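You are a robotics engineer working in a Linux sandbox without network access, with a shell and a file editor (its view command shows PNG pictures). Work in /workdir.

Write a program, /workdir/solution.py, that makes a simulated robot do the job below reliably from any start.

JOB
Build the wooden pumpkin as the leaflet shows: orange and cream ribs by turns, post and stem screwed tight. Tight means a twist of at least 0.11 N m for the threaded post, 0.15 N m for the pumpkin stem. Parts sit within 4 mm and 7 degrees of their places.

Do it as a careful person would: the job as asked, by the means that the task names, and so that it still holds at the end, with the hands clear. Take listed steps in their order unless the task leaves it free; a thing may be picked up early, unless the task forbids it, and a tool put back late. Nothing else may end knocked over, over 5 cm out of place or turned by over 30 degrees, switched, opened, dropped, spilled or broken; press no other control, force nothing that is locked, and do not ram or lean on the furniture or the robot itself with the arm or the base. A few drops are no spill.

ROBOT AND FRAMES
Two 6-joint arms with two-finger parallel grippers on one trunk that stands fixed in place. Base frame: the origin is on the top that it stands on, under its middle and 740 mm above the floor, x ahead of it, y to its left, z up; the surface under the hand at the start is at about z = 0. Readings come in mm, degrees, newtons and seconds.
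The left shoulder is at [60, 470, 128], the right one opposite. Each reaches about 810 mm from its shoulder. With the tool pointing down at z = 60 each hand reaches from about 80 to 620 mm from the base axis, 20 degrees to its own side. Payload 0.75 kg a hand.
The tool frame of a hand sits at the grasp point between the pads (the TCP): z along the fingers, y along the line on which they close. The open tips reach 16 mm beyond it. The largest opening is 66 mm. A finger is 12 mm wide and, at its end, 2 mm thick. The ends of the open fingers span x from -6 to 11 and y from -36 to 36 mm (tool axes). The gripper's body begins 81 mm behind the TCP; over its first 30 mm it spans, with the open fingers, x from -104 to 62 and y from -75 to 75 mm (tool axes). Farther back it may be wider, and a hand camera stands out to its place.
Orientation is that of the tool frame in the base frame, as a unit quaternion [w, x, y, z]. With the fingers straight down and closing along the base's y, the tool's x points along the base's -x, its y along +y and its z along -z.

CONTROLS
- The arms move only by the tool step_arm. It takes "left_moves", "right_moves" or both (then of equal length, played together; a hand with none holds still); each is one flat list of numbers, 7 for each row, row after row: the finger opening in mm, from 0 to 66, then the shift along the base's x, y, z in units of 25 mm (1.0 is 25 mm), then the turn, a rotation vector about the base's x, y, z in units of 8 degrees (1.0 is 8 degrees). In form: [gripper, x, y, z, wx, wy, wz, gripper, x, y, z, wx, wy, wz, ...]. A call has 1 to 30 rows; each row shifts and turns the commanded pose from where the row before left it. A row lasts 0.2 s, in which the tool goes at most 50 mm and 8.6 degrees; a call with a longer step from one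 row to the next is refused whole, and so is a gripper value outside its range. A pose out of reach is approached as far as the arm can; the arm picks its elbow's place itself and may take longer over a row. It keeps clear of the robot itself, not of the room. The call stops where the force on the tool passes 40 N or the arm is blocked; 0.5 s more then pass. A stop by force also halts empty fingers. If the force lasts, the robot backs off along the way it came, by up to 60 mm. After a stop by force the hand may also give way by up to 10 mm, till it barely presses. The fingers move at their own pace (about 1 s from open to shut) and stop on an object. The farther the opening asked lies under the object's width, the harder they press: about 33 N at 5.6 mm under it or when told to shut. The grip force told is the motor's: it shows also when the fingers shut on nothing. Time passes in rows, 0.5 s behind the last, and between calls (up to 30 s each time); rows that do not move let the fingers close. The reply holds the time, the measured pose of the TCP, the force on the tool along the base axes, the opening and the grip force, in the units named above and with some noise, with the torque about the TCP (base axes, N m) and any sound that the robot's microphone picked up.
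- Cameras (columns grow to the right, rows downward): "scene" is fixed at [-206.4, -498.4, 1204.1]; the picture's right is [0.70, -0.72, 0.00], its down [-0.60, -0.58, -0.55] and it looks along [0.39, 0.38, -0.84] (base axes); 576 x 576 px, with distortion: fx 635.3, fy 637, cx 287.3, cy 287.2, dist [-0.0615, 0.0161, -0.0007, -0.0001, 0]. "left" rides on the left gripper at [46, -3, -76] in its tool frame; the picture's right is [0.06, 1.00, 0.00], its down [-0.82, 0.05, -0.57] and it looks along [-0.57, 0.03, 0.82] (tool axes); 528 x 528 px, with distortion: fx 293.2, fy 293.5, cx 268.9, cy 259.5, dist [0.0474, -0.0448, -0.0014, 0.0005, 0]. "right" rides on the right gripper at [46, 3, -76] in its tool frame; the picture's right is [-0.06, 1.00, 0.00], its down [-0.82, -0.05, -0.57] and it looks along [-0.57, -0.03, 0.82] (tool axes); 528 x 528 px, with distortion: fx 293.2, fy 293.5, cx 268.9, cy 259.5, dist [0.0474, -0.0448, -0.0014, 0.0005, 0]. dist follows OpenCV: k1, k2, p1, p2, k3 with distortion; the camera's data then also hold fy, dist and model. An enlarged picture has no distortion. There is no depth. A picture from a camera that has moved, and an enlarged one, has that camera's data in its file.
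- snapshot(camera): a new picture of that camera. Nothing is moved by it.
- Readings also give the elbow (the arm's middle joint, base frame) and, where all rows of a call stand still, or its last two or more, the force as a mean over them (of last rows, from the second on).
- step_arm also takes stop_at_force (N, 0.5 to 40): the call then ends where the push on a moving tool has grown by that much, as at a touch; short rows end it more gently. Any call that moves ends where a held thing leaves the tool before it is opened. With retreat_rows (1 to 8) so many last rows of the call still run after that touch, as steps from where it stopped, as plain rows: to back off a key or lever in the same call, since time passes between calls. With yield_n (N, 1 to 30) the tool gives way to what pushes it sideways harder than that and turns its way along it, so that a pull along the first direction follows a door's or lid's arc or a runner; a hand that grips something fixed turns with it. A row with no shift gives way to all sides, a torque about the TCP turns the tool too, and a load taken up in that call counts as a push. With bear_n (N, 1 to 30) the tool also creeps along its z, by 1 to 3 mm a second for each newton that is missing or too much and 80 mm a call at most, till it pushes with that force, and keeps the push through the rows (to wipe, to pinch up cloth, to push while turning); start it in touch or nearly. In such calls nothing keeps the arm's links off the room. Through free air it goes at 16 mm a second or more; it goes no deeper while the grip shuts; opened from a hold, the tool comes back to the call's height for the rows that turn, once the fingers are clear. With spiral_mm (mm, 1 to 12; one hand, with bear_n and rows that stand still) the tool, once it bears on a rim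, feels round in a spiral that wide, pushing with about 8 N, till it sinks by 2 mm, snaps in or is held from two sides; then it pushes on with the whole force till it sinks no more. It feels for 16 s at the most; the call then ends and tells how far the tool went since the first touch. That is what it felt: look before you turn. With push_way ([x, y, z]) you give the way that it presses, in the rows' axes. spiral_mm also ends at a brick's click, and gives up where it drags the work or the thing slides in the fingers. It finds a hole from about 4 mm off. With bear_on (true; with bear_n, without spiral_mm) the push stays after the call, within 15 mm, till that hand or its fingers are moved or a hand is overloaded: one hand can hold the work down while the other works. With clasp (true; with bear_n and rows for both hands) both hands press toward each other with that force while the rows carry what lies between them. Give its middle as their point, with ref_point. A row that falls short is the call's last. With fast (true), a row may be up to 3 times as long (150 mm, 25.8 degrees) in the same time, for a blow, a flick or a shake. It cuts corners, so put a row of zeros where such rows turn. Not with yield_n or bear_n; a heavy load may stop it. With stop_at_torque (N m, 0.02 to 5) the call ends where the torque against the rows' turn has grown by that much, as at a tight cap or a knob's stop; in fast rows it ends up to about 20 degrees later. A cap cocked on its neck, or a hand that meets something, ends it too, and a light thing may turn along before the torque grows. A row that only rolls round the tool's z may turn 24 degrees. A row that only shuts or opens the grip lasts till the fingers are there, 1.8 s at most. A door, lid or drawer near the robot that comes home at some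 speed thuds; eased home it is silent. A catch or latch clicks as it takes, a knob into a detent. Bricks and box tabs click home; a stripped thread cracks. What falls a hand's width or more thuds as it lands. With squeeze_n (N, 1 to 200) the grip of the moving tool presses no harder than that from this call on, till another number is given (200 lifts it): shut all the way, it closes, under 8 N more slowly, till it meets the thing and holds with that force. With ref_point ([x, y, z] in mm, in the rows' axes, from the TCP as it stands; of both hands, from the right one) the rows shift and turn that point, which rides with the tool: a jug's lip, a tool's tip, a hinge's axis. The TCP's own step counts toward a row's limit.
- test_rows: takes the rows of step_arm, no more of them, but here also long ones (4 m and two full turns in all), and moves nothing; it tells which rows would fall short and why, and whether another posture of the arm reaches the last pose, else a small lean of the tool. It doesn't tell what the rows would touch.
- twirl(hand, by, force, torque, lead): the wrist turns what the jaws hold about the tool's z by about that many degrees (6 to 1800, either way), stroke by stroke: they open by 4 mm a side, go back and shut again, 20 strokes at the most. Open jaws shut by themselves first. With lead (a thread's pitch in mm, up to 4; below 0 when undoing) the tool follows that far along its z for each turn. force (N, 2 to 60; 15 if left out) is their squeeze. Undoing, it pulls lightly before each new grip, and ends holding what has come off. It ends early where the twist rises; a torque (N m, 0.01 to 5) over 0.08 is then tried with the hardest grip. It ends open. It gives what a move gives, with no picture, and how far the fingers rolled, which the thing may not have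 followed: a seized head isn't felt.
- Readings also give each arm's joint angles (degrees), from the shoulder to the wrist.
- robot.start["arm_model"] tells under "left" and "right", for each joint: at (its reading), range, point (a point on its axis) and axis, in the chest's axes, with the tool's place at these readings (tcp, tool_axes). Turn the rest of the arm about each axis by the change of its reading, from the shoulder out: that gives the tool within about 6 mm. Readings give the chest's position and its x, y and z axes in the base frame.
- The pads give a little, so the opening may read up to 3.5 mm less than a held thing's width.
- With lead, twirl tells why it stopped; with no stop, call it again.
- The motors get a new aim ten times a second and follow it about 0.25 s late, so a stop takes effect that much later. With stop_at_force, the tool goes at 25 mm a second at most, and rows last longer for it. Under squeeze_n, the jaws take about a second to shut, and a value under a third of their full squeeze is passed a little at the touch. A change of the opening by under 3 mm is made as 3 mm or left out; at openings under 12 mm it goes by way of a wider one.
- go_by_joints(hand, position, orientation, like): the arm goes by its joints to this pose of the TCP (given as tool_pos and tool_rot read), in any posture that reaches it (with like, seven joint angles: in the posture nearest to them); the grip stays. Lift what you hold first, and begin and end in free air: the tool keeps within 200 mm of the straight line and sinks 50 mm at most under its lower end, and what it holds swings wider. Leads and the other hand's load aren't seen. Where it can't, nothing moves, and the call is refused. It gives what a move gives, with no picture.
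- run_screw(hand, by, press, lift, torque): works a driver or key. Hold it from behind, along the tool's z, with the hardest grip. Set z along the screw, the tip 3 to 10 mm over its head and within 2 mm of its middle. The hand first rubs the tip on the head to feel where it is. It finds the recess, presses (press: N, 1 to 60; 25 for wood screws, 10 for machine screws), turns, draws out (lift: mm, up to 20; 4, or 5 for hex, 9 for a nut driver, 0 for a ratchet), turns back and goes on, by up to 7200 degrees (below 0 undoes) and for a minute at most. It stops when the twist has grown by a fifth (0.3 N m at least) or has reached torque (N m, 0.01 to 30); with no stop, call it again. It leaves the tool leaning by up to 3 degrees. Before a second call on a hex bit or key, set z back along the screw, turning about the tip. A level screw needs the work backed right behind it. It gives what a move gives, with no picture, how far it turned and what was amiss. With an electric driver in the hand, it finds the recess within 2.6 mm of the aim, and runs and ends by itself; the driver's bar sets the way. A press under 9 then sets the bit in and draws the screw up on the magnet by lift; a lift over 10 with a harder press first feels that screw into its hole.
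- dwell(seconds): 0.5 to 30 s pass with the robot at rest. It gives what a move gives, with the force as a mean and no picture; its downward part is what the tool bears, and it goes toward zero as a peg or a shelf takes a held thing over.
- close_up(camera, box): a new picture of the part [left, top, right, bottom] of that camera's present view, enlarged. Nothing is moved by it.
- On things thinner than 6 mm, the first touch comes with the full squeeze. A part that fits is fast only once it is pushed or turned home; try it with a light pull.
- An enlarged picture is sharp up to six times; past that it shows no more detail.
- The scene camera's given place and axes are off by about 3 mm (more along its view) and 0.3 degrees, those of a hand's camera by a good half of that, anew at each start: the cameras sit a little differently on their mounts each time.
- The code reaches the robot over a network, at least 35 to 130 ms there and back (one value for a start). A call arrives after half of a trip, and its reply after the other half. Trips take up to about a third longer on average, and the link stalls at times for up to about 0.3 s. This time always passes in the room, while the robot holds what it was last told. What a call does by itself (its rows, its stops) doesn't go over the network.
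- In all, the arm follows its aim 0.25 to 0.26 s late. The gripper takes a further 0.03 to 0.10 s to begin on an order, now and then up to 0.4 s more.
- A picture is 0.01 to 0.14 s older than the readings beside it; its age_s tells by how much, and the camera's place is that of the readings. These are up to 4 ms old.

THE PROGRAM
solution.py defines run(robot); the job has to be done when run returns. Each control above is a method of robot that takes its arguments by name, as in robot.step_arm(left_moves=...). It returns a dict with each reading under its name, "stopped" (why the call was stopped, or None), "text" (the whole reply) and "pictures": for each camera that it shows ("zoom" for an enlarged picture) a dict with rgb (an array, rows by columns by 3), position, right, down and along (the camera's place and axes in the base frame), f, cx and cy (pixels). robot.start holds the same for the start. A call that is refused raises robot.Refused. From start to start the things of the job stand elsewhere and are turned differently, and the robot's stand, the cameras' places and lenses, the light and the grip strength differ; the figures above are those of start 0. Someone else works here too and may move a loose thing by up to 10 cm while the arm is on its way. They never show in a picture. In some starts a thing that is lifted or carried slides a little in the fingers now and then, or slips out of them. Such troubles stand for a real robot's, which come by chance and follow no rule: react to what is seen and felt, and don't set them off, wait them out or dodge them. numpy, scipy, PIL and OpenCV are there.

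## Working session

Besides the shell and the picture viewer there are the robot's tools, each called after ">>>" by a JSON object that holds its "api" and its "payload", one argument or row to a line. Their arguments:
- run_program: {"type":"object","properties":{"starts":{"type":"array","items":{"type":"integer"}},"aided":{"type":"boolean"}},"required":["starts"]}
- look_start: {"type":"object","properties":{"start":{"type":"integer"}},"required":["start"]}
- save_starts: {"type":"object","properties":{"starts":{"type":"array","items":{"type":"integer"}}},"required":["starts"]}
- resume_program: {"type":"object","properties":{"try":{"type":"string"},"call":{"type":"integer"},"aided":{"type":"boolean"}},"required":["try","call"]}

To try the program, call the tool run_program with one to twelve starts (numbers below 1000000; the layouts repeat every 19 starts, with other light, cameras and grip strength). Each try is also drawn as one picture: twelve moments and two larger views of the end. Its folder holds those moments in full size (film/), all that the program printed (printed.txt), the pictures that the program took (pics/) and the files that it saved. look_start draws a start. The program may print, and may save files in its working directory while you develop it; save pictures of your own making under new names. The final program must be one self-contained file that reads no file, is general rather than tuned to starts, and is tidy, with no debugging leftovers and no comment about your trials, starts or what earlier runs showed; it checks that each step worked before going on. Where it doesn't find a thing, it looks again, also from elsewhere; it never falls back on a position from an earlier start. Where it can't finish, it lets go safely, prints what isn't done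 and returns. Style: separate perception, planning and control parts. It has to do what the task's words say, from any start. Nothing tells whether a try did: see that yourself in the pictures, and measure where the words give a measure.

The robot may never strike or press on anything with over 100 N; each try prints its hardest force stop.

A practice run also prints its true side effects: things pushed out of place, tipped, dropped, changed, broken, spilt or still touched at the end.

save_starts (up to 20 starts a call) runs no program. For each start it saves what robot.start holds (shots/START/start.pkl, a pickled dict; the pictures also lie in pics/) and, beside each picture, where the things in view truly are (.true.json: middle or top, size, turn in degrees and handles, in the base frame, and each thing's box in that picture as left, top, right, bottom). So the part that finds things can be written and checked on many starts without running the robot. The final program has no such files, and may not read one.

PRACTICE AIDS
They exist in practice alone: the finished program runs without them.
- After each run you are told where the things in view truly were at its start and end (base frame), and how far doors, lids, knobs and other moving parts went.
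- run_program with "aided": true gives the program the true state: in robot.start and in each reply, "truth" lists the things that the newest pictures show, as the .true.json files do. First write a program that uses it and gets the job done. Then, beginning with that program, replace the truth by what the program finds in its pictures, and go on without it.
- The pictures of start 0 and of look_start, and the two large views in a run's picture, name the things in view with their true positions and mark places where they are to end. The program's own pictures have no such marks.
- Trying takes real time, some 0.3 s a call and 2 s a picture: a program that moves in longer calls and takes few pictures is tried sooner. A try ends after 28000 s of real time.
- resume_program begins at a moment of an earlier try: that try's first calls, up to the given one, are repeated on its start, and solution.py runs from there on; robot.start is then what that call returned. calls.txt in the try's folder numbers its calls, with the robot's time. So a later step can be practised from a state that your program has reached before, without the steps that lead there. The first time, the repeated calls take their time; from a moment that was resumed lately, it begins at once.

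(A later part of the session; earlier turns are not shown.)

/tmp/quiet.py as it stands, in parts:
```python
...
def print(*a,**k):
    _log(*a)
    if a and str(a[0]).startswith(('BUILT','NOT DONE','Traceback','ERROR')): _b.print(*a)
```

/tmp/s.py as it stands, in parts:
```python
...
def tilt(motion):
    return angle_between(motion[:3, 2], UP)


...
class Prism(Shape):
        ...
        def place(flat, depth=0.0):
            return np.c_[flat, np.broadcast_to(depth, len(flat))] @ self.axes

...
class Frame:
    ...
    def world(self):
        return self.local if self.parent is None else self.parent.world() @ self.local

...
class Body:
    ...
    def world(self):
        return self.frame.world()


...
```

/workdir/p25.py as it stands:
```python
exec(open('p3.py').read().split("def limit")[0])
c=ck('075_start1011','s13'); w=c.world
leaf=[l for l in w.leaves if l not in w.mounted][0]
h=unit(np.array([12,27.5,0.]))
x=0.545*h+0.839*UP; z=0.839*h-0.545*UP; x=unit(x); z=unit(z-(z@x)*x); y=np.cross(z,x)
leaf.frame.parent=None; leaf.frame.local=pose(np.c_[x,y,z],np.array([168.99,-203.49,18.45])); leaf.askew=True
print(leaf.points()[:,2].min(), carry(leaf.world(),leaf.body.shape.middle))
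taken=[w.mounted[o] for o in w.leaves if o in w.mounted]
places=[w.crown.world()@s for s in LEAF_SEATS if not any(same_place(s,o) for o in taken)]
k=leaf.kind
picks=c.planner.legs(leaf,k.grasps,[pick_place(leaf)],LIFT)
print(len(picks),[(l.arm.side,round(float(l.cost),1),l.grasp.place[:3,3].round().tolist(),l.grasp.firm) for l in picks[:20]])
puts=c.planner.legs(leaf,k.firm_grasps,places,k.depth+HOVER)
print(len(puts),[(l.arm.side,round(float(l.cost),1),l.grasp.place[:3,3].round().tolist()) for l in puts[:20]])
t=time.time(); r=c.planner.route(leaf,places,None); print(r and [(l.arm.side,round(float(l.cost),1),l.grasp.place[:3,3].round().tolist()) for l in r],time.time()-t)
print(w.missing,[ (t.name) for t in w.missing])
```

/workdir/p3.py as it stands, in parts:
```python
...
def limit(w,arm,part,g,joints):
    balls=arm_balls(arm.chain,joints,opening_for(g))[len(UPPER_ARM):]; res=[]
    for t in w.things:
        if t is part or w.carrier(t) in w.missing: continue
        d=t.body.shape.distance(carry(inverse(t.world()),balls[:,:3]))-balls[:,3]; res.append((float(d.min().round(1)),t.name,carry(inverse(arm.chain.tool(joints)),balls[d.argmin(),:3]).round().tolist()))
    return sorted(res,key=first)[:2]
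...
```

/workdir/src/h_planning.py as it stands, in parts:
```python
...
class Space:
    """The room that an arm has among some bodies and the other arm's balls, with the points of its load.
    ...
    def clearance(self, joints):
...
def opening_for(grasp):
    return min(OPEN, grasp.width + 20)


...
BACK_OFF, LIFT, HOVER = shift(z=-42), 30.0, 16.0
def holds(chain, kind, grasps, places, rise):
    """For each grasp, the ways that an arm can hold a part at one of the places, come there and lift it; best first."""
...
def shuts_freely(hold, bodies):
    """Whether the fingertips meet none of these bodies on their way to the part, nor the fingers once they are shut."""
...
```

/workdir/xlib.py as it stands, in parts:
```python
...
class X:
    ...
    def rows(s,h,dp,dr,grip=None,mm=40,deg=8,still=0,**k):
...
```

```bash
cd /workdir && cat >> p25.py <<'EOF'
bodies=w.bodies(without=[leaf]); rows=[]
for arm in c.arms:
    for g,ch in zip(k.grasps,holds(arm.chain,k,k.grasps,[leaf.world()],LIFT)):
        if ch:
            sp=Space(arm.chain,opening_for(g),bodies,())
            room=sp.clearance(ch[0].joints[:2])
            tool=leaf.world()@g.place
            rows.append((round(float(room.min()),1),arm.side,g.place[:3,3].round().tolist(),round(180-tilt(tool)),g.firm,bool(shuts_freely(ch[0],bodies)),limit(w,arm,leaf,g,ch[0].joints[0])))
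for r in sorted(rows,key=first)[::-1][:20]: print(r)
print(len(rows),len(k.grasps))
EOF
sed -i '1s/.*/exec(open("p3.py").read().split("if __name__==")[0].replace("if __name__","if __name__",1) if False else open("p3.py").read().rsplit("if __name__==",1)[0])/' p25.py; python3 p25.py | tail -22
```

```text
[] []
(-13.9, 'right', [-0.0, 14.0, -17.0], 68, False, True, [(-1.5, 'leaf block', [-8.0, 20.0, -8.0]), (51.2, 'orange rib', [6.0, -17.0, 10.0])])
(-14.6, 'right', [0.0, 14.0, -17.0], 68, False, True, [(-1.5, 'leaf block', [8.0, -20.0, -8.0]), (51.2, 'orange rib', [-6.0, 17.0, 10.0])])
(-20.9, 'right', [5.0, 0.0, -3.0], 3, False, True, [(-20.9, 'orange rib', [-89.0, 10.0, -113.0]), (12.0, 'cream rib', [-89.0, -10.0, -113.0])])
(-23.2, 'right', [38.0, 0.0, 21.0], 3, False, True, [(-23.2, 'orange rib', [-89.0, 10.0, -113.0]), (-20.2, 'crown', [-89.0, 10.0, -113.0])])
(-26.3, 'right', [22.0, 0.0, 35.0], 3, False, True, [(-26.3, 'orange rib', [-58.0, 0.0, -124.0]), (-19.9, 'cream rib', [-89.0, -10.0, -113.0])])
(-28.2, 'right', [43.0, 0.0, 17.0], 18, True, True, [(-25.8, 'post', [-89.0, 10.0, -113.0]), (-24.5, 'orange rib', [-89.0, 10.0, -113.0])])
(-33.5, 'right', [-0.0, 16.0, -12.0], 78, False, True, [(3.8, 'leaf block', [-7.0, 19.0, -1.0]), (49.4, 'orange rib', [7.0, -19.0, -1.0])])
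(-34.0, 'left', [27.0, 0.0, 32.0], 63, True, False, [(-34.0, 'orange rib', [-14.0, -35.0, -246.0]), (-25.1, 'base', [49.0, 0.0, -81.0])])
(-34.5, 'right', [0.0, 16.0, -12.0], 78, False, True, [(3.8, 'leaf block', [7.0, -19.0, -1.0]), (49.4, 'orange rib', [-7.0, 19.0, -1.0])])
(-36.1, 'left', [27.0, 0.0, 32.0], 63, True, False, [(-34.0, 'orange rib', [14.0, 35.0, -246.0]), (-26.5, 'post', [-8.0, 0.0, -122.0])])
(-36.2, 'right', [39.0, 0.0, 24.0], 33, False, True, [(-36.2, 'orange rib', [-8.0, 0.0, -122.0]), (-32.2, 'stem', [5.0, -0.0, -200.0])])
(-36.3, 'left', [22.0, 0.0, 41.0], 63, False, False, [(-36.3, 'orange rib', [16.0, 35.0, -246.0]), (-29.8, 'post', [-8.0, -0.0, -122.0])])
(-36.3, 'left', [22.0, 0.0, 41.0], 63, False, False, [(-36.3, 'orange rib', [-16.0, -35.0, -246.0]), (-24.8, 'base', [49.0, 0.0, -81.0])])
(-36.4, 'right', [33.0, 0.0, 24.0], 33, True, True, [(-36.4, 'orange rib', [-8.0, 0.0, -122.0]), (-30.3, 'stem', [5.0, -0.0, -200.0])])
(-36.8, 'left', [38.0, 0.0, 27.0], 63, False, False, [(-36.8, 'orange rib', [1.0, 3.0, -204.0]), (-33.5, 'base', [-89.0, -10.0, -113.0])])
(-36.8, 'left', [38.0, 0.0, 27.0], 63, False, False, [(-36.8, 'orange rib', [-1.0, -3.0, -204.0]), (-28.3, 'cream rib', [-0.0, 0.0, -170.0])])
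(-38.1, 'right', [23.0, 0.0, 38.0], 33, False, False, [(-38.1, 'stem', [5.0, -0.0, -200.0]), (-37.0, 'crown', [-0.0, 0.0, -170.0])])
(-38.2, 'right', [6.0, 0.0, 0.0], 33, False, True, [(-38.2, 'orange rib', [-8.0, 0.0, -122.0]), (-8.2, 'post', [-89.0, 10.0, -113.0])])
(-39.0, 'left', [5.0, 0.0, 3.0], 63, False, False, [(-39.0, 'cream rib', [1.0, 3.0, -204.0]), (-38.7, 'post', [1.0, 3.0, -204.0])])
(-39.0, 'left', [5.0, 0.0, 3.0], 63, False, False, [(-39.0, 'cream rib', [-1.0, -3.0, -204.0]), (-38.7, 'post', [-1.0, -3.0, -204.0])])
51 142
```

>>> {"api": "run_program", "payload": {
  "starts": [2000,2001,2002,2003,2004,2005,2006,2007,2008,2009]
}}

```text
start 2000: the program ran to its end; ended at 1633 s after 1401 calls; force stops 0; side effects: none; picture: runs/076_start2000/film.png
truly, at the start (base frame, mm): round pumpkin base middle [212.0, -77.0, 19.0], turned -94.0 degrees; orange rib middle [431.0, 369.0, 78.0], turned 160.0 degrees; cream rib middle [401.0, 286.0, 78.0], turned 160.0 degrees; orange rib middle [416.0, 328.0, 78.0], turned 160.0 degrees; cream rib middle [517.0, -249.0, 78.0], turned 165.0 degrees; orange rib middle [528.0, -207.0, 78.0], turned 165.0 degrees; cream rib middle [386.0, 245.0, 78.0], turned 160.0 degrees; orange rib middle [506.0, -292.0, 78.0], turned 165.0 degrees; cream rib middle [495.0, -335.0, 78.0], turned 165.0 degrees; green crown middle [195.0, 122.0, 11.0], turned -92.0 degrees; wooden leaf middle [273.0, -322.0, 43.0], turned 149.0 degrees; wooden leaf middle [250.0, -360.0, 43.0], turned 149.0 degrees; threaded post middle [365.0, 206.0, 81.0], turned 70.0 degrees; pumpkin stem middle [229.0, -223.0, 22.0], turned 116.0 degrees; long rib rack middle [395.0, 289.0, 11.0], turned -110.0 degrees;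 short rib rack middle [505.0, -269.0, 11.0], turned -105.0 degrees
truly, at the end (base frame, mm): round pumpkin base middle [213.0, -77.0, 19.0], turned -95.0 degrees; orange rib middle [261.0, -36.0, 80.0], turned 40.0 degrees; cream rib middle [208.0, -140.0, 80.0], turned -95.0 degrees; orange rib middle [163.0, -116.0, 80.0], turned -140.0 degrees; cream rib middle [276.0, -82.0, 80.0], turned -5.0 degrees; orange rib middle [253.0, -125.0, 80.0], turned -50.0 degrees; cream rib middle [218.0, -14.0, 80.0], turned 85.0 degrees; orange rib middle [172.0, -28.0, 80.0], turned 130.0 degrees; cream rib middle [149.0, -72.0, 80.0], turned 175.0 degrees; green crown middle [212.0, -77.0, 153.0], turned -51.0 degrees; wooden leaf middle [240.0, -111.0, 184.0], turned -51.0 degrees; wooden leaf middle [184.0, -43.0, 184.0], turned 129.0 degrees; threaded post middle [213.0, -77.0, 99.0], turned -151.0 degrees; pumpkin stem middle [213.0, -77.0, 186.0], turned 143.0 degrees; leaf block middle [280.0, -355.0, 11.0], turned -121.0 degrees
The post is tight: it has borne a twist of 0.20 N m.
The stem is tight: it has borne a twist of 0.23 N m.
The pumpkin is built.

start 2001: the program ran to its end; ended at 1539 s after 1243 calls; force stops 0; side effects: none; picture: runs/076_start2001/film.png
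truly, at the start (base frame, mm): round pumpkin base middle [229.0, -83.0, 19.0], turned -93.0 degrees; orange rib middle [371.0, 407.0, 78.0], turned -157.0 degrees; cream rib middle [406.0, 326.0, 78.0], turned -157.0 degrees; orange rib middle [389.0, 367.0, 78.0], turned -157.0 degrees; cream rib middle [441.0, -277.0, 78.0], turned -141.0 degrees; orange rib middle [414.0, -243.0, 78.0], turned -141.0 degrees; cream rib middle [424.0, 286.0, 78.0], turned -157.0 degrees; orange rib middle [469.0, -311.0, 78.0], turned -141.0 degrees; cream rib middle [497.0, -345.0, 78.0], turned -141.0 degrees; green crown middle [233.0, 145.0, 11.0], turned -88.0 degrees; wooden leaf middle [236.0, -332.0, 43.0], turned -149.0 degrees; threaded post middle [435.0, 243.0, 81.0], turned 113.0 degrees; pumpkin stem middle [245.0, -214.0, 22.0], turned 88.0 degrees; long rib rack middle [400.0, 324.0, 11.0], turned -67.0 degrees; leaf block middle [245.0, -301.0, 11.0], turned -59.0 degrees; short rib rack middle [450.0, -298.0, 11.0], turned -51.0 degrees
truly, at the end (base frame, mm): round pumpkin base middle [229.0, -83.0, 19.0], turned -93.0 degrees; orange rib middle [233.0, -20.0, 80.0], turned 87.0 degrees; cream rib middle [182.0, -125.0, 80.0], turned -138.0 degrees; orange rib middle [225.0, -146.0, 80.0], turned -93.0 degrees; cream rib middle [187.0, -36.0, 80.0], turned 132.0 degrees; orange rib middle [166.0, -80.0, 80.0], turned 177.0 degrees; cream rib middle [276.0, -41.0, 80.0], turned 42.0 degrees; orange rib middle [292.0, -87.0, 80.0], turned -3.0 degrees; cream rib middle [271.0, -131.0, 80.0], turned -48.0 degrees; green crown middle [228.0, -83.0, 153.0], turned -3.0 degrees; wooden leaf middle [272.0, -86.0, 184.0], turned -3.0 degrees; wooden leaf middle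 [184.0, -81.0, 184.0], turned 177.0 degrees; threaded post middle [229.0, -83.0, 99.0], turned -104.0 degrees; pumpkin stem middle [229.0, -83.0, 186.0], turned 66.0 degrees; turkey wing middle [267.0, 820.0, 27.0], turned -180.0 degrees; long rib rack middle [399.0, 325.0, 11.0], turned -67.0 degrees
The post is tight: it has borne a twist of 0.19 N m.
The stem is tight: it has borne a twist of 0.21 N m.
The pumpkin is built.

start 2002: the program ran to its end; ended at 1554 s after 1244 calls; force stops 0; side effects: none; picture: runs/076_start2002/film.png
truly, at the start (base frame, mm): round pumpkin base middle [259.0, -73.0, 19.0], turned -82.0 degrees; orange rib middle [352.0, 451.0, 78.0], turned 178.0 degrees; cream rib middle [348.0, 363.0, 78.0], turned 178.0 degrees; orange rib middle [350.0, 407.0, 78.0], turned 178.0 degrees; cream rib middle [477.0, -283.0, 78.0], turned -151.0 degrees; orange rib middle [455.0, -244.0, 78.0], turned -151.0 degrees; cream rib middle [346.0, 319.0, 78.0], turned 178.0 degrees; orange rib middle [498.0, -321.0, 78.0], turned -151.0 degrees; cream rib middle [520.0, -360.0, 78.0], turned -151.0 degrees; green crown middle [154.0, 123.0, 11.0], turned -98.0 degrees; wooden leaf middle [245.0, -310.0, 43.0], turned -177.0 degrees; wooden leaf middle [248.0, -354.0, 43.0], turned -177.0 degrees; threaded post middle [338.0, 276.0, 81.0], turned 88.0 degrees; pumpkin stem middle [102.0, -202.0, 22.0], turned 74.0 degrees; long rib rack middle [341.0, 364.0, 11.0], turned -92.0 degrees; short rib rack middle [482.0, -305.0, 11.0], turned -61.0 degrees
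truly, at the end (base frame, mm): round pumpkin base middle [256.0, -74.0, 19.0], turned -80.0 degrees; orange rib middle [292.0, -22.0, 80.0], turned 55.0 degrees; cream rib middle [266.0, -136.0, 80.0], turned -80.0 degrees; orange rib middle [204.0, -37.0, 80.0], turned 144.0 degrees; cream rib middle [193.0, -84.0, 80.0], turned -170.0 degrees; orange rib middle [219.0, -125.0, 80.0], turned -125.0 degrees; cream rib middle [245.0, -11.0, 80.0], turned 100.0 degrees; orange rib middle [308.0, -110.0, 80.0], turned -35.0 degrees; cream rib middle [318.0, -63.0, 80.0], turned 10.0 degrees; green crown middle [256.0, -73.0, 153.0], turned -34.0 degrees; wooden leaf middle [292.0, -98.0, 184.0], turned -34.0 degrees; wooden leaf middle [219.0, -49.0, 184.0], turned 146.0 degrees; threaded post middle [256.0, -74.0, 99.0], turned 63.0 degrees; pumpkin stem middle [256.0, -74.0, 186.0], turned 41.0 degrees; leaf pane middle [280.0, -939.0, 66.0], turned 0.0 degrees; leaf pane middle [280.0, -987.0, 66.0], turned 0.0 degrees
The post is tight: it has borne a twist of 0.22 N m.
The stem is tight: it has borne a twist of 0.25 N m.
The pumpkin is built.

start 2003: the program ran to its end; ended at 1467 s after 1174 calls; force stops 0; side effects: none; picture: runs/076_start2003/film.png
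truly, at the start (base frame, mm): round pumpkin base middle [234.0, -21.0, 19.0], turned -101.0 degrees; orange rib middle [495.0, 357.0, 78.0], turned 141.0 degrees; cream rib middle [439.0, 289.0, 78.0], turned 141.0 degrees; orange rib middle [467.0, 323.0, 78.0], turned 141.0 degrees; cream rib middle [458.0, -331.0, 78.0], turned 152.0 degrees; orange rib middle [479.0, -292.0, 78.0], turned 152.0 degrees; cream rib middle [411.0, 255.0, 78.0], turned 141.0 degrees; orange rib middle [437.0, -370.0, 78.0], turned 152.0 degrees; cream rib middle [417.0, -409.0, 78.0], turned 152.0 degrees; green crown middle [257.0, 188.0, 11.0], turned -102.0 degrees; wooden leaf middle [217.0, -286.0, 43.0], turned -165.0 degrees; wooden leaf middle [229.0, -328.0, 43.0], turned -165.0 degrees; threaded post middle [378.0, 225.0, 81.0], turned 51.0 degrees; pumpkin stem middle [228.0, -178.0, 22.0], turned 64.0 degrees; short rib rack middle [442.0, -347.0, 11.0], turned -118.0 degrees; long rib rack middle [434.0, 293.0, 11.0], turned -129.0 degrees
truly, at the end (base frame, mm): round pumpkin base middle [234.0, -21.0, 19.0], turned -101.0 degrees; orange rib middle [246.0, 41.0, 80.0], turned 79.0 degrees; cream rib middle [198.0, 32.0, 80.0], turned 124.0 degrees; orange rib middle [172.0, -9.0, 80.0], turned 169.0 degrees; cream rib middle [271.0, -72.0, 80.0], turned -56.0 degrees; orange rib middle [296.0, -33.0, 80.0], turned -11.0 degrees; cream rib middle [286.0, 14.0, 80.0], turned 34.0 degrees; orange rib middle [222.0, -83.0, 80.0], turned -101.0 degrees; cream rib middle [181.0, -56.0, 80.0], turned -147.0 degrees; green crown middle [233.0, -21.0, 153.0], turned 168.0 degrees; wooden leaf middle [276.0, -30.0, 184.0], turned -12.0 degrees; wooden leaf middle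 [190.0, -11.0, 184.0], turned 168.0 degrees; threaded post middle [234.0, -21.0, 99.0], turned 157.0 degrees; pumpkin stem middle [234.0, -21.0, 186.0], turned 60.0 degrees; leaf pane middle [280.0, -939.0, 66.0], turned 0.0 degrees; leaf pane middle [280.0, -987.0, 66.0], turned 0.0 degrees
The post is tight: it has borne a twist of 0.21 N m.
The stem is tight: it has borne a twist of 0.23 N m.
The pumpkin is built.

start 2004: the program ran to its end; ended at 1467 s after 1222 calls; force stops 0; side effects: none; picture: runs/076_start2004/film.png
truly, at the start (base frame, mm): round pumpkin base middle [243.0, -28.0, 19.0], turned -93.0 degrees; orange rib middle [444.0, 391.0, 78.0], turned -157.0 degrees; cream rib middle [477.0, 310.0, 78.0], turned -157.0 degrees; orange rib middle [461.0, 350.0, 78.0], turned -157.0 degrees; cream rib middle [483.0, -374.0, 78.0], turned 165.0 degrees; orange rib middle [494.0, -332.0, 78.0], turned 165.0 degrees; cream rib middle [494.0, 269.0, 78.0], turned -157.0 degrees; orange rib middle [471.0, -416.0, 78.0], turned 165.0 degrees; cream rib middle [460.0, -459.0, 78.0], turned 165.0 degrees; green crown middle [280.0, 140.0, 11.0], turned -65.0 degrees; wooden leaf middle [284.0, -327.0, 43.0], turned 143.0 degrees; wooden leaf middle [258.0, -362.0, 43.0], turned 143.0 degrees; threaded post middle [505.0, 226.0, 81.0], turned 113.0 degrees; pumpkin stem middle [196.0, -245.0, 22.0], turned 99.0 degrees; long rib rack middle [471.0, 307.0, 11.0], turned -67.0 degrees; leaf block middle [289.0, -358.0, 11.0], turned -127.0 degrees
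truly, at the end (base frame, mm): round pumpkin base middle [242.0, -28.0, 19.0], turned -94.0 degrees; orange rib middle [179.0, -24.0, 80.0], turned 176.0 degrees; cream rib middle [201.0, 19.0, 80.0], turned 131.0 degrees; orange rib middle [247.0, 35.0, 80.0], turned 87.0 degrees; cream rib middle [195.0, -70.0, 80.0], turned -139.0 degrees; orange rib middle [306.0, -32.0, 80.0], turned -4.0 degrees; cream rib middle [290.0, 14.0, 80.0], turned 41.0 degrees; orange rib middle [238.0, -91.0, 80.0], turned -93.0 degrees; cream rib middle [285.0, -76.0, 80.0], turned -49.0 degrees; green crown middle [243.0, -29.0, 153.0], turned -4.0 degrees; wooden leaf middle [287.0, -32.0, 184.0], turned -4.0 degrees; wooden leaf middle [199.0, -26.0, 184.0], turned 176.0 degrees; threaded post middle [242.0, -28.0, 99.0], turned 61.0 degrees; pumpkin stem middle [242.0, -28.0, 186.0], turned 149.0 degrees; leaf block middle [288.0, -360.0, 11.0], turned -126.0 degrees; short rib rack middle [467.0, -394.0, 11.0], turned -106.0 degrees
The post is tight: it has borne a twist of 0.22 N m.
The stem is tight: it has borne a twist of 0.21 N m.
The pumpkin is built.

start 2005: the program ran to its end; ended at 1535 s after 1260 calls; force stops 0; side effects: none; picture: runs/076_start2005/film.png
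truly, at the start (base frame, mm): round pumpkin base middle [249.0, -43.0, 19.0], turned -65.0 degrees; orange rib middle [366.0, 402.0, 78.0], turned -144.0 degrees; cream rib middle [418.0, 331.0, 78.0], turned -144.0 degrees; orange rib middle [392.0, 367.0, 78.0], turned -144.0 degrees; cream rib middle [477.0, -382.0, 78.0], turned 153.0 degrees; orange rib middle [497.0, -343.0, 78.0], turned 153.0 degrees; cream rib middle [444.0, 295.0, 78.0], turned -144.0 degrees; orange rib middle [458.0, -421.0, 78.0], turned 153.0 degrees; cream rib middle [438.0, -461.0, 78.0], turned 153.0 degrees; green crown middle [170.0, 175.0, 11.0], turned -90.0 degrees; wooden leaf middle [177.0, -318.0, 43.0], turned -143.0 degrees; wooden leaf middle [203.0, -353.0, 43.0], turned -143.0 degrees; threaded post middle [464.0, 256.0, 81.0], turned 126.0 degrees; pumpkin stem middle [349.0, -212.0, 22.0], turned 97.0 degrees; long rib rack middle [412.0, 327.0, 11.0], turned -54.0 degrees; leaf block middle [209.0, -322.0, 11.0], turned -53.0 degrees
truly, at the end (base frame, mm): round pumpkin base middle [249.0, -43.0, 19.0], turned -66.0 degrees; orange rib middle [190.0, -21.0, 80.0], turned 160.0 degrees; cream rib middle [307.0, -17.0, 80.0], turned 24.0 degrees; orange rib middle [272.0, 16.0, 80.0], turned 70.0 degrees; cream rib middle [276.0, -101.0, 80.0], turned -66.0 degrees; orange rib middle [309.0, -65.0, 80.0], turned -20.0 degrees; cream rib middle [223.0, 15.0, 80.0], turned 115.0 degrees; orange rib middle [227.0, -102.0, 80.0], turned -111.0 degrees; cream rib middle [192.0, -69.0, 80.0], turned -156.0 degrees; green crown middle [249.0, -43.0, 153.0], turned -19.0 degrees; wooden leaf middle [291.0, -58.0, 184.0], turned -19.0 degrees; wooden leaf middle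 [207.0, -30.0, 184.0], turned 162.0 degrees; threaded post middle [249.0, -43.0, 99.0], turned 56.0 degrees; pumpkin stem middle [249.0, -43.0, 186.0], turned 144.0 degrees; turkey feet middle [386.0, 830.0, 25.0], turned -90.0 degrees; turkey head middle [465.0, 820.0, 55.0], turned -90.0 degrees
The post is tight: it has borne a twist of 0.22 N m.
The stem is tight: it has borne a twist of 0.21 N m.
The pumpkin is built.

start 2006: the program ran to its end; ended at 1528 s after 1204 calls; force stops 0; side effects: none; picture: runs/076_start2006/film.png
truly, at the start (base frame, mm): round pumpkin base middle [252.0, -4.0, 19.0], turned -76.0 degrees; orange rib middle [429.0, 399.0, 78.0], turned 176.0 degrees; cream rib middle [423.0, 312.0, 78.0], turned 176.0 degrees; orange rib middle [426.0, 356.0, 78.0], turned 176.0 degrees; cream rib middle [560.0, -272.0, 78.0], turned -179.0 degrees; orange rib middle [560.0, -228.0, 78.0], turned -179.0 degrees; cream rib middle [419.0, 268.0, 78.0], turned 176.0 degrees; orange rib middle [561.0, -316.0, 78.0], turned -179.0 degrees; cream rib middle [562.0, -360.0, 78.0], turned -179.0 degrees; green crown middle [255.0, 207.0, 11.0], turned -126.0 degrees; wooden leaf middle [340.0, -223.0, 43.0], turned 177.0 degrees; wooden leaf middle [338.0, -267.0, 43.0], turned 177.0 degrees; threaded post middle [410.0, 224.0, 81.0], turned 86.0 degrees; pumpkin stem middle [256.0, -161.0, 22.0], turned 83.0 degrees; long rib rack middle [416.0, 312.0, 11.0], turned -94.0 degrees; leaf block middle [362.0, -246.0, 11.0], turned -93.0 degrees
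truly, at the end (base frame, mm): round pumpkin base middle [252.0, -4.0, 19.0], turned -76.0 degrees; orange rib middle [237.0, 57.0, 80.0], turned 104.0 degrees; cream rib middle [198.0, 28.0, 80.0], turned 149.0 degrees; orange rib middle [314.0, 11.0, 80.0], turned 14.0 degrees; cream rib middle [307.0, -37.0, 80.0], turned -31.0 degrees; orange rib middle [268.0, -66.0, 80.0], turned -76.0 degrees; cream rib middle [285.0, 50.0, 80.0], turned 59.0 degrees; orange rib middle [191.0, -20.0, 80.0], turned -166.0 degrees; cream rib middle [220.0, -59.0, 80.0], turned -120.0 degrees; green crown middle [253.0, -4.0, 153.0], turned -76.0 degrees; wooden leaf middle [263.0, -46.0, 184.0], turned -76.0 degrees; wooden leaf middle [242.0, 39.0, 184.0], turned 104.0 degrees; threaded post middle [252.0, -4.0, 99.0], turned 136.0 degrees; pumpkin stem middle [252.0, -4.0, 186.0], turned 76.0 degrees; leaf pane middle [330.0, -889.0, 66.0], turned 0.0 degrees; leaf pane middle [330.0, -937.0, 66.0], turned 0.0 degrees
The post is tight: it has borne a twist of 0.24 N m.
The stem is tight: it has borne a twist of 0.27 N m.
The pumpkin is built.

start 2007: the program ran to its end; ended at 1584 s after 1256 calls; force stops 0; side effects: none; picture: runs/076_start2007/film.png
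truly, at the start (base frame, mm): round pumpkin base middle [236.0, -41.0, 19.0], turned -71.0 degrees; orange rib middle [451.0, 400.0, 78.0], turned -156.0 degrees; cream rib middle [487.0, 319.0, 78.0], turned -156.0 degrees; orange rib middle [469.0, 360.0, 78.0], turned -156.0 degrees; cream rib middle [437.0, -299.0, 78.0], turned 171.0 degrees; orange rib middle [444.0, -256.0, 78.0], turned 171.0 degrees; cream rib middle [505.0, 279.0, 78.0], turned -156.0 degrees; orange rib middle [430.0, -342.0, 78.0], turned 171.0 degrees; cream rib middle [423.0, -386.0, 78.0], turned 171.0 degrees; green crown middle [307.0, 140.0, 11.0], turned -59.0 degrees; wooden leaf middle [168.0, -264.0, 43.0], turned -163.0 degrees; wooden leaf middle [181.0, -306.0, 43.0], turned -163.0 degrees; threaded post middle [517.0, 236.0, 81.0], turned 114.0 degrees; pumpkin stem middle [287.0, -211.0, 22.0], turned 84.0 degrees; short rib rack middle [427.0, -320.0, 11.0], turned -99.0 degrees; long rib rack middle [481.0, 317.0, 11.0], turned -66.0 degrees
truly, at the end (base frame, mm): round pumpkin base middle [236.0, -40.0, 19.0], turned -71.0 degrees; orange rib middle [216.0, 20.0, 80.0], turned 109.0 degrees; cream rib middle [179.0, -12.0, 80.0], turned 154.0 degrees; orange rib middle [296.0, -20.0, 80.0], turned 19.0 degrees; cream rib middle [293.0, -68.0, 80.0], turned -26.0 degrees; orange rib middle [176.0, -61.0, 80.0], turned -161.0 degrees; cream rib middle [264.0, 17.0, 80.0], turned 64.0 degrees; orange rib middle [254.0, -101.0, 80.0], turned -71.0 degrees; cream rib middle [208.0, -97.0, 80.0], turned -116.0 degrees; green crown middle [236.0, -40.0, 153.0], turned -73.0 degrees; wooden leaf middle [249.0, -82.0, 184.0], turned -73.0 degrees; wooden leaf middle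 [222.0, 2.0, 184.0], turned 109.0 degrees; threaded post middle [236.0, -40.0, 99.0], turned 49.0 degrees; pumpkin stem middle [236.0, -40.0, 186.0], turned 156.0 degrees; leaf pane middle [330.0, -939.0, 66.0], turned 0.0 degrees; leaf pane middle [330.0, -987.0, 66.0], turned 0.0 degrees
The post is tight: it has borne a twist of 0.21 N m.
Trouble: the stem is not where it was.
The stem is tight: it has borne a twist of 0.22 N m.
The pumpkin is built.

start 2008: the program ran to its end; ended at 1955 s after 1445 calls; force stops 0; side effects: none; picture: runs/076_start2008/film.png
truly, at the start (base frame, mm): round pumpkin base middle [215.0, -22.0, 19.0], turned -99.0 degrees; orange rib middle [389.0, 449.0, 78.0], turned -155.0 degrees; cream rib middle [427.0, 369.0, 78.0], turned -155.0 degrees; orange rib middle [408.0, 409.0, 78.0], turned -155.0 degrees; cream rib middle [478.0, -256.0, 78.0], turned -152.0 degrees; orange rib middle [457.0, -217.0, 78.0], turned -152.0 degrees; cream rib middle [446.0, 329.0, 78.0], turned -155.0 degrees; orange rib middle [499.0, -295.0, 78.0], turned -152.0 degrees; cream rib middle [519.0, -334.0, 78.0], turned -152.0 degrees; green crown middle [372.0, 173.0, 11.0], turned -118.0 degrees; wooden leaf middle [138.0, -204.0, 43.0], turned -174.0 degrees; wooden leaf middle [143.0, -247.0, 43.0], turned -174.0 degrees; threaded post middle [458.0, 287.0, 81.0], turned 115.0 degrees; pumpkin stem middle [371.0, -104.0, 22.0], turned 93.0 degrees; short rib rack middle [482.0, -279.0, 11.0], turned -62.0 degrees; long rib rack middle [421.0, 366.0, 11.0], turned -65.0 degrees
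truly, at the end (base frame, mm): round pumpkin base middle [215.0, -21.0, 19.0], turned -99.0 degrees; orange rib middle [178.0, 30.0, 80.0], turned 125.0 degrees; cream rib middle [152.0, -11.0, 80.0], turned 171.0 degrees; orange rib middle [267.0, 16.0, 80.0], turned 36.0 degrees; cream rib middle [203.0, -83.0, 80.0], turned -99.0 degrees; orange rib middle [250.0, -73.0, 80.0], turned -54.0 degrees; cream rib middle [225.0, 41.0, 80.0], turned 80.0 degrees; orange rib middle [164.0, -58.0, 80.0], turned -144.0 degrees; cream rib middle [416.0, 1.0, 51.0], turned 116.0 degrees; green crown middle [372.0, 173.0, 11.0], turned -118.0 degrees; wooden leaf middle [138.0, -204.0, 43.0], turned -174.0 degrees; wooden leaf middle [143.0, -247.0, 43.0], turned -174.0 degrees; threaded post middle [215.0, -21.0, 99.0], turned -174.0 degrees; leaf pane middle [280.0, -889.0, 66.0], turned 0.0 degrees; leaf pane middle [280.0, -937.0, 66.0], turned 0.0 degrees; pane rack middle [280.0, -960.0, 11.0], turned -90.0 degrees
The post is tight: it has borne a twist of 0.22 N m.
Trouble: the cream rib has turned in the right hand.
Trouble: the cream rib slipped out of the right hand.
Trouble: the cream rib slipped out of the right hand.
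Trouble: the cream rib slipped out of the right hand.
Trouble: the right hand missed the cream rib.
Trouble: the cream rib slipped out of the left hand.
Trouble: the cream rib slipped out of the right hand.
Not done: cream rib 4, the crown, the stem, lining up the crown, leaf 1, leaf 2, the last look.

start 2009: the program ran to its end; ended at 1529 s after 1302 calls; force stops 0; side effects: none; picture: runs/076_start2009/film.png
truly, at the start (base frame, mm): round pumpkin base middle [191.0, -55.0, 19.0], turned -65.0 degrees; orange rib middle [418.0, 409.0, 78.0], turned 149.0 degrees; cream rib middle [373.0, 334.0, 78.0], turned 149.0 degrees; orange rib middle [396.0, 372.0, 78.0], turned 149.0 degrees; cream rib middle [517.0, -235.0, 78.0], turned -175.0 degrees; orange rib middle [513.0, -192.0, 78.0], turned -175.0 degrees; cream rib middle [351.0, 296.0, 78.0], turned 149.0 degrees; orange rib middle [521.0, -279.0, 78.0], turned -175.0 degrees; cream rib middle [525.0, -323.0, 78.0], turned -175.0 degrees; green crown middle [244.0, 136.0, 11.0], turned -98.0 degrees; wooden leaf middle [151.0, -233.0, 43.0], turned 169.0 degrees; wooden leaf middle [142.0, -276.0, 43.0], turned 169.0 degrees; threaded post middle [322.0, 262.0, 81.0], turned 59.0 degrees; pumpkin stem middle [240.0, -229.0, 22.0], turned 103.0 degrees; long rib rack middle [368.0, 337.0, 11.0], turned -121.0 degrees; short rib rack middle [512.0, -258.0, 11.0], turned -85.0 degrees
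truly, at the end (base frame, mm): round pumpkin base middle [191.0, -54.0, 19.0], turned -65.0 degrees; orange rib middle [213.0, 5.0, 80.0], turned 70.0 degrees; cream rib middle [164.0, 3.0, 80.0], turned 115.0 degrees; orange rib middle [132.0, -33.0, 80.0], turned 160.0 degrees; cream rib middle [218.0, -111.0, 80.0], turned -65.0 degrees; orange rib middle [170.0, -114.0, 80.0], turned -110.0 degrees; cream rib middle [248.0, -25.0, 80.0], turned 25.0 degrees; orange rib middle [250.0, -78.0, 80.0], turned -20.0 degrees; cream rib middle [134.0, -81.0, 80.0], turned -155.0 degrees; green crown middle [191.0, -54.0, 153.0], turned 162.0 degrees; wooden leaf middle [149.0, -40.0, 184.0], turned 162.0 degrees; wooden leaf middle [232.0, -68.0, 185.0], turned -19.0 degrees; threaded post middle [191.0, -54.0, 99.0], turned 156.0 degrees; pumpkin stem middle [191.0, -54.0, 186.0], turned 100.0 degrees; leaf pane middle [280.0, -939.0, 66.0], turned 0.0 degrees; leaf pane middle [280.0, -987.0, 66.0], turned 0.0 degrees
The post is tight: it has borne a twist of 0.25 N m.
The stem is tight: it has borne a twist of 0.26 N m.
The pumpkin is built.
```

```bash
cd /workdir && md5sum solution.py && ls runs/076_start2008 && ls runs/076_start2008/pics | wc -l && ls runs/076_start2008/film && head -5 runs/076_start2008/calls.txt | cut -c1-300 && cat runs/076_start2008/printed.txt
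```

```text
5599456320d66991a5d8301204213734  solution.py
calls.txt
film
film.png
pics
printed.txt
solution.py
1036
00_0s.png
01_182s.png
02_674s.png
03_1057s.png
04_1211s.png
05_1270s.png
06_1351s.png
07_1495s.png
08_1547s.png
09_1792s.png
10_1921s.png
11_1955s.png
1 0.9 s go_by_joints
2 4.3 s step_arm
3 5.1 s go_by_joints
4 9.8 s step_arm
5 9.9 s snapshot
The post is tight: it has borne a twist of 0.22 N m.
Trouble: the cream rib has turned in the right hand.
Trouble: the cream rib slipped out of the right hand.
Trouble: the cream rib slipped out of the right hand.
Trouble: the cream rib slipped out of the right hand.
Trouble: the right hand missed the cream rib.
Trouble: the cream rib slipped out of the left hand.
Trouble: the cream rib slipped out of the right hand.
Not done: cream rib 4, the crown, the stem, lining up the crown, leaf 1, leaf 2, the last look.
```

View /workdir/runs/076_start2008/film.png

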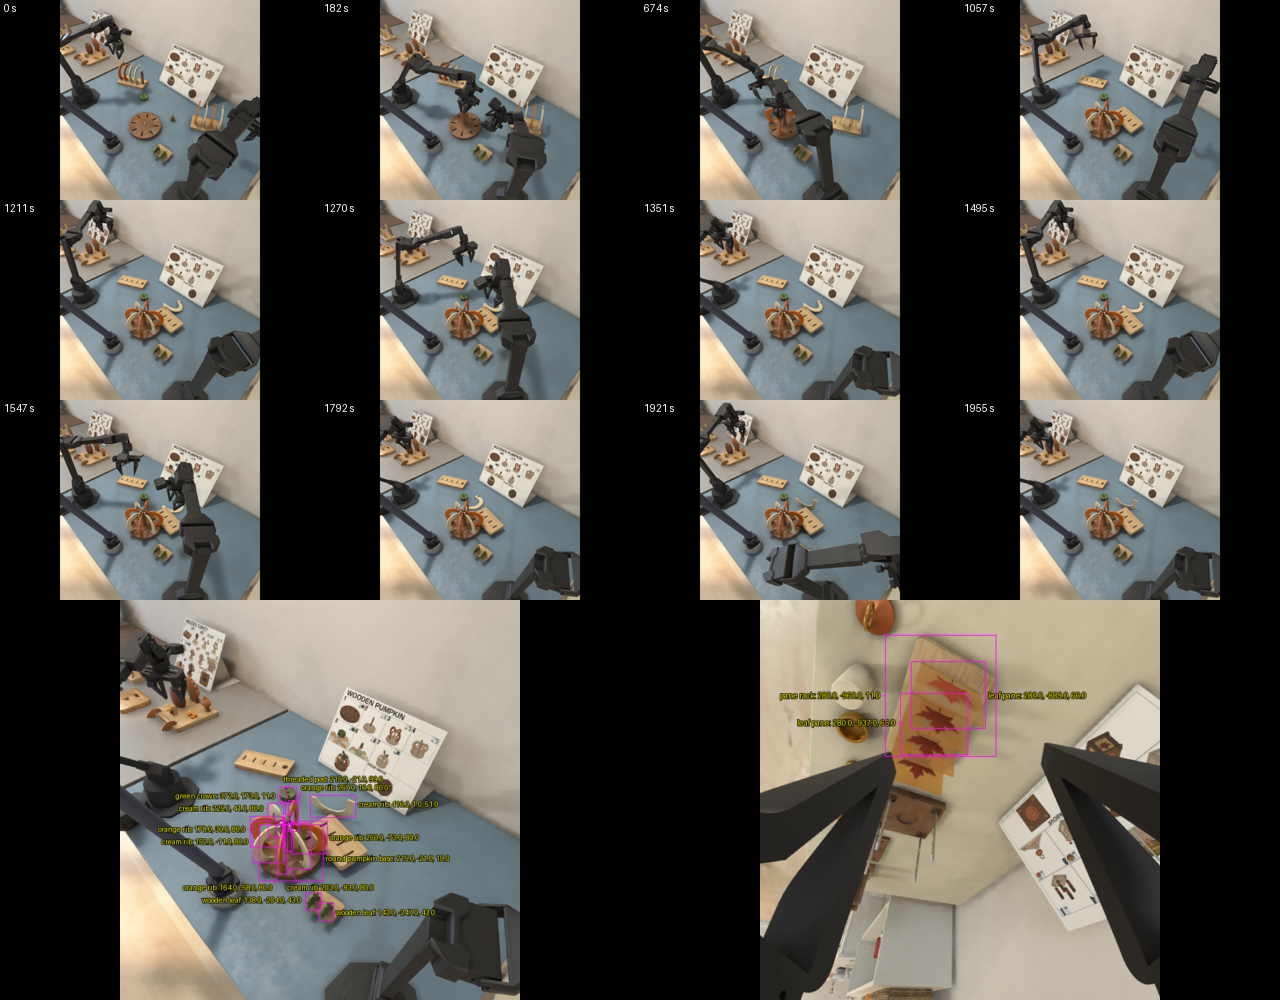

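```bash
cd /workdir && cat src/i_control.py
```

```text
# =====================================================================================
# Control: moving one arm
# =====================================================================================

class Trouble(Exception):
    """A step did not work."""


class Stop(Trouble):
    """The robot has ended a move early."""


class Arm:
    """Moves one arm. Poses and postures are true ones; the joints' play is taken up ahead of each move."""
    USUAL_PLAY = np.array([0.25, 0.5, 0.3, 0.05, 0.05, 0.2])
    SAG = np.array([0, 0.14, 0.13, 0.5, 0.5, 0])
    SHIFTS = np.mgrid[-1:1.01:0.2, -1:1.01:0.2, -1:1.01:0.2].reshape(3, -1).T
    ROWS, ROW_MM, ROW_DEGREES = 30, 34.0, 7.0

    def __init__(self, robot, side):
        self.robot, self.side, start = robot, side, robot.start
        self.nominal = Chain(start["arm_model"][side], np.array(start["chest position"]))
        mount = inverse(self._read_pose(start)) @ picture_pose(start["pictures"][side])
        self.calibration = Calibration(self.nominal, mount)
        self.chain, self.tool, self.fix = self.calibration.chain, Frame(np.eye(4)), np.eye(4)
        self.pads, self.eye = Frame(np.eye(4), self.tool), Frame(np.eye(4), self.tool)
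        self.part, self.grasp, self.examined, self.failures = None, None, False, 0
        self.opening, self.most_play = OPEN, self.USUAL_PLAY
        self._note(start)
        self._rebase()

    def _read_pose(self, reply):
        w, x, y, z = reply[f"{self.side}_tool_rot"]
        return pose(Rotation.from_quat([x, y, z, w]).as_matrix(), reply[f"{self.side}_tool_pos"])

    def _note(self, reply):
        self.gap = reply[f"{self.side}_opening"]
        self.read = self.nominal.solve(self._read_pose(reply))
        self.refresh()

    def _rebase(self):
        """Guess the robot's command, which was set anew, from the readings."""
        self.command, self.in_step = self.read - self.SAG * self.chain.loads(self.read), False
        self.wanted, self.play, self.owed = self.read, np.zeros(6), np.zeros(6)

    def fall_in_step(self):
        """Make the guessed command the robot's own, so that single joints can be moved alone. Needs free air."""
        if not self.in_step:
            self._rebase()
            tool = self.nominal.tool(self.command)
            try:
                self._check(self.robot.go_by_joints(
                    hand=self.side, position=tool[:3, 3].tolist(), like=np.insert(self.command, 2, 0).tolist(),
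                    orientation=np.roll(Rotation.from_matrix(tool[:3, :3]).as_quat(), 1).tolist()))
                self.in_step = True
            except self.robot.Refused:
                pass

    def refresh(self):
        self.joints = self.calibration.true(self.read)
        self.tool.local, self.eye.local = self.fix @ self.chain.tool(self.joints), self.calibration.mount

    def keep_fit(self):
        """Keep what a fit has found of the tool's pose, for the moves nearby."""
        self.fix = self.tool.local @ inverse(self.chain.tool(self.joints))

    def balls(self):
        balls = arm_balls(self.chain, self.joints, self.gap)
        return placed(balls, self.fix)

    def follow(self, path, room=None, pace=1.0):
        """Go through a dense row of postures, slowly at its ends and where there is little room."""
        tools = self.chain.tool(path)
        turns = Rotation.from_matrix(tools[1:, :3, :3] @ np.swapaxes(tools[:-1, :3, :3], 1, 2)).magnitude() / DEG
        steps = np.maximum(length(np.diff(tools[:, :3, 3], axis=0)), turns * self.ROW_MM / self.ROW_DEGREES) + 1e-6
        gone = np.cumsum(steps) - steps / 2
        speeds = np.minimum(pace * self.ROW_MM, 4 + 0.6 * np.minimum(gone, steps.sum() - gone))
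        if room is not None:
            speeds = np.minimum(speeds, np.maximum(6, 1.1 * minimum_filter1d(room, 15)[1:]))
        times = np.r_[0, np.cumsum(steps / speeds)]
        moments = np.linspace(0, times[-1], int(times[-1]) + 2)[1:]
        postures = self.calibration.read(np.array([np.interp(moments, times, joint) for joint in path.T]).T)
        self.ease()
        for group in np.array_split(postures, 1 + len(postures) // (self.ROWS - 1)):
            self._play([self._row(posture) for posture in group] + [self._row(group[-1])])

    def _row(self, wanted):
        play = np.clip(self.play + 6 * (wanted - self.wanted), -self.most_play, self.most_play)
        command = self.command + wanted - self.wanted + play - self.play
        self.wanted, self.play = wanted, play
        return self._row_to(command)

    def _row_to(self, command):
        before, after = self.nominal.tool([self.command, command])
        self.command = command
        spin = Rotation.from_matrix(after[:3, :3] @ before[:3, :3].T).as_rotvec() / DEG
        return [self.opening, *(after[:3, 3] - before[:3, 3]) / 25, *spin / 8]

    def _play(self, rows):
        try:
            reply = self.robot.step_arm(**{f"{self.side}_moves": [float(value) for row in rows for value in row]})
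        except self.robot.Refused as refusal:
            self._rebase()
            raise Trouble(f"the {self.side} arm refused a move: {refusal}") from None
        return self._check(reply)

    def _check(self, reply):
        self._note(reply)
        short = any("out of reach" in key for key in reply)
        if reply["stopped"] or short:
            self._rebase()
        if self.part and not self.holding():
            raise Trouble(f"the {self.part.name} slipped out of the {self.side} hand")
        if reply["stopped"] or short:
            raise Stop(f"the {self.side} arm stopped: {reply['stopped'] or 'out of reach'}")
        return reply

    def holding(self):
        return self.gap > self.grasp.width - max(3.5, 0.3 * self.grasp.width)

    def grip(self, opening):
        if opening != self.opening:
            self.opening = opening
            self._play([[opening, 0, 0, 0, 0, 0, 0]])

    def take(self, part, grasp):
        """Shut the fingers on a part, which rides on the hand from then on."""
        self.grip(0.0)
        self.grasp = grasp
        if not self.holding() or self.gap > grasp.width + 3:
            self.grip(opening_for(grasp))
            raise Trouble(f"the {self.side} hand missed the {part.name}")
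        self.part, self.pads.local, self.examined, self.failures = part, np.eye(4), False, 0
        part.frame.parent, part.frame.local = self.pads, inverse(grasp.place)

    def let_go(self):
        self.part = None
        self.grip(opening_for(self.grasp))

    def in_hand(self):
        """The pose of the held part in the tool frame."""
        return self.pads.local @ self.part.frame.local

    def held_grasp(self):
        return self.grasp._replace(place=inverse(self.in_hand()))

    def _way_to(self, place):
        """Postures on the straight line to a pose, as far as the joints allow, and whether they get there."""
        path = straight(self.chain, self.chain.tool(self.joints), inverse(self.fix) @ place)
        room, jumps = self.chain.room(path), np.abs(np.diff(path, axis=0, prepend=path[:1])).max(1)
        allowed = np.logical_and.accumulate((room >= min(room[0], -2.5)) & (jumps <= 20))
        return path[allowed], allowed.all()

    def slide(self, place, pace=0.4):
        """Take the tool straight to a pose."""
        path, whole = self._way_to(place)
        if not whole:
            raise Trouble(f"the {self.side} arm can't go straight there")
        self.follow(path, pace=pace)

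    def back_off(self):
        """Lift what is held, or draw the open fingers straight back, as far as the joints allow."""
        path, _ = self._way_to(shift(z=LIFT) @ self.tool.world() if self.part else self.tool.world() @ BACK_OFF)
        if len(path) > 1:
            self.follow(path, pace=0.4)

    def _joint_slopes(self):
        """How far the commanded joints turn for each mm that the command shifts."""
        start = self.nominal.tool(self.command)
        return self.nominal.solve(np.array([shift(*way) @ start for way in np.eye(3)])) - self.command

    def _point_slopes(self, point):
        """How far a point of the tool goes for each degree of each joint."""
        links = self.chain.links(self.joints)
        return np.cross(self.chain.axes(links), carry(links[5], point) - links[:, :3, 3]) * DEG

    def _shift_command(self, by):
        self.command = self.nominal.solve(shift(*by) @ self.nominal.tool(self.command))
        self._play([[self.opening, *by / 25, 0, 0, 0], [self.opening] + [0] * 6])
        self.wanted = self.read

    def creep(self, step, point=(0, 0, 0), free=False):
        """Shift a point of the tool by a few mm, by that shift of the command which gets it there despite the play.

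        What a blocked tool fails to do is owed, and makes it press. In `free` air the step tells how large the play is.
        """
        joint_slopes, point_slopes, by = self._joint_slopes(), self._point_slopes(point), np.array(step, float)
        for span in (10, 2):
            shifts = by + span * self.SHIFTS
            strains = self.play + shifts @ joint_slopes
            moves = strains - np.clip(strains, -self.most_play, self.most_play)
            best = np.argmin(length(moves @ point_slopes - step) ** 2 + 0.004 * length(shifts - step) ** 2)
            by = shifts[best]
        before, swing = self.read, (strains[best] - moves[best] - self.play) / self.most_play
        self.play = strains[best] - moves[best]
        self._shift_command(by)
        short = moves[best] - (self.read - before)
        blocked = not free and (self.read - before) @ point_slopes @ step < 0.5 * length(step) ** 2
        self.owed = (self.owed + short) * blocked
        if free:
            self.play = self.play / self.most_play
            self.most_play = np.clip(self.most_play + 0.5 * short * swing / (swing ** 2 + 2), 0.03, 1.0)
            self.play = self.play * self.most_play

    def overtravel(self):
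        """How many mm lower the tool would be if nothing held it up."""
        return -self.owed @ self._point_slopes((0, 0, 0))[:, 2]

    def touch_down(self, most=9.0):
        """Go on along the fingers till their tips rest lightly on something."""
        start = self.tool.world()
        for depth in np.arange(1.5, most + 1, 1.5):
            miss = carry(start, depth * UP) - self.tool.world()[:3, 3]
            self.creep(miss * min(1, 2 / length(miss)))
            if self.overtravel() > 2:
                break
        self.ease()

    def ease(self):
        """Take most of the pressure off."""
        by, strain = -0.5 * self.owed @ self._point_slopes((0, 0, 0)), self.play + self.owed
        self.owed, self.wanted = np.zeros(6), self.read
        if length(by) > 1.5:
            self.play = np.clip(strain + by @ self._joint_slopes(), -self.most_play, self.most_play)
            self._shift_command(by)

    def roll(self, to, step=20.0):
        """Turn the last joint alone to an angle. Gives the torque that it then bears, friction included."""
        count = int(abs(to - self.command[5]) / step) + 1
        commands = [np.r_[self.command[:5], angle] for angle in np.linspace(self.command[5], to, count + 1)[1:]]
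        reply = self._play([[self.opening, 0, 0, 0, *self._row_to(command)[4:]] for command in commands])
        return -self.tool.world()[:3, 2] @ reply[f"{self.side}_ft_torque"]

    def glide(self, goal, point=(0, 0, 0), within=0.6, stride=3.0, free=True):
        """Take a point of the tool to a goal nearby, in small steps on the straight line, unless it is held up."""
        start = carry(self.tool.world(), point)
        count = int(length(goal - start) / stride) + 1
        for part in [*np.arange(1, count) / count, *np.ones(6)]:
            miss = start + part * (goal - start) - carry(self.tool.world(), point)
            if part == 1 and length(miss * [1, 1, 0.5]) < within:
                return
            self.creep(miss * min(1, 1.5 * stride / length(miss)), point, free)
            if self.overtravel() > 3:
                return

    def settle(self, place, point=(0, 0, 0), within=0.6):
        """Bring the tool to a pose nearby, most precisely at one of its points."""
        off = to_twist(inverse(self.tool.world()) @ place)
        if length(off[3:]) > 1.3 or length(off[:3]) > 12:
            self.slide(place, pace=0.25)
        self.glide(carry(place, point), point, within, stride=6.0)
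```

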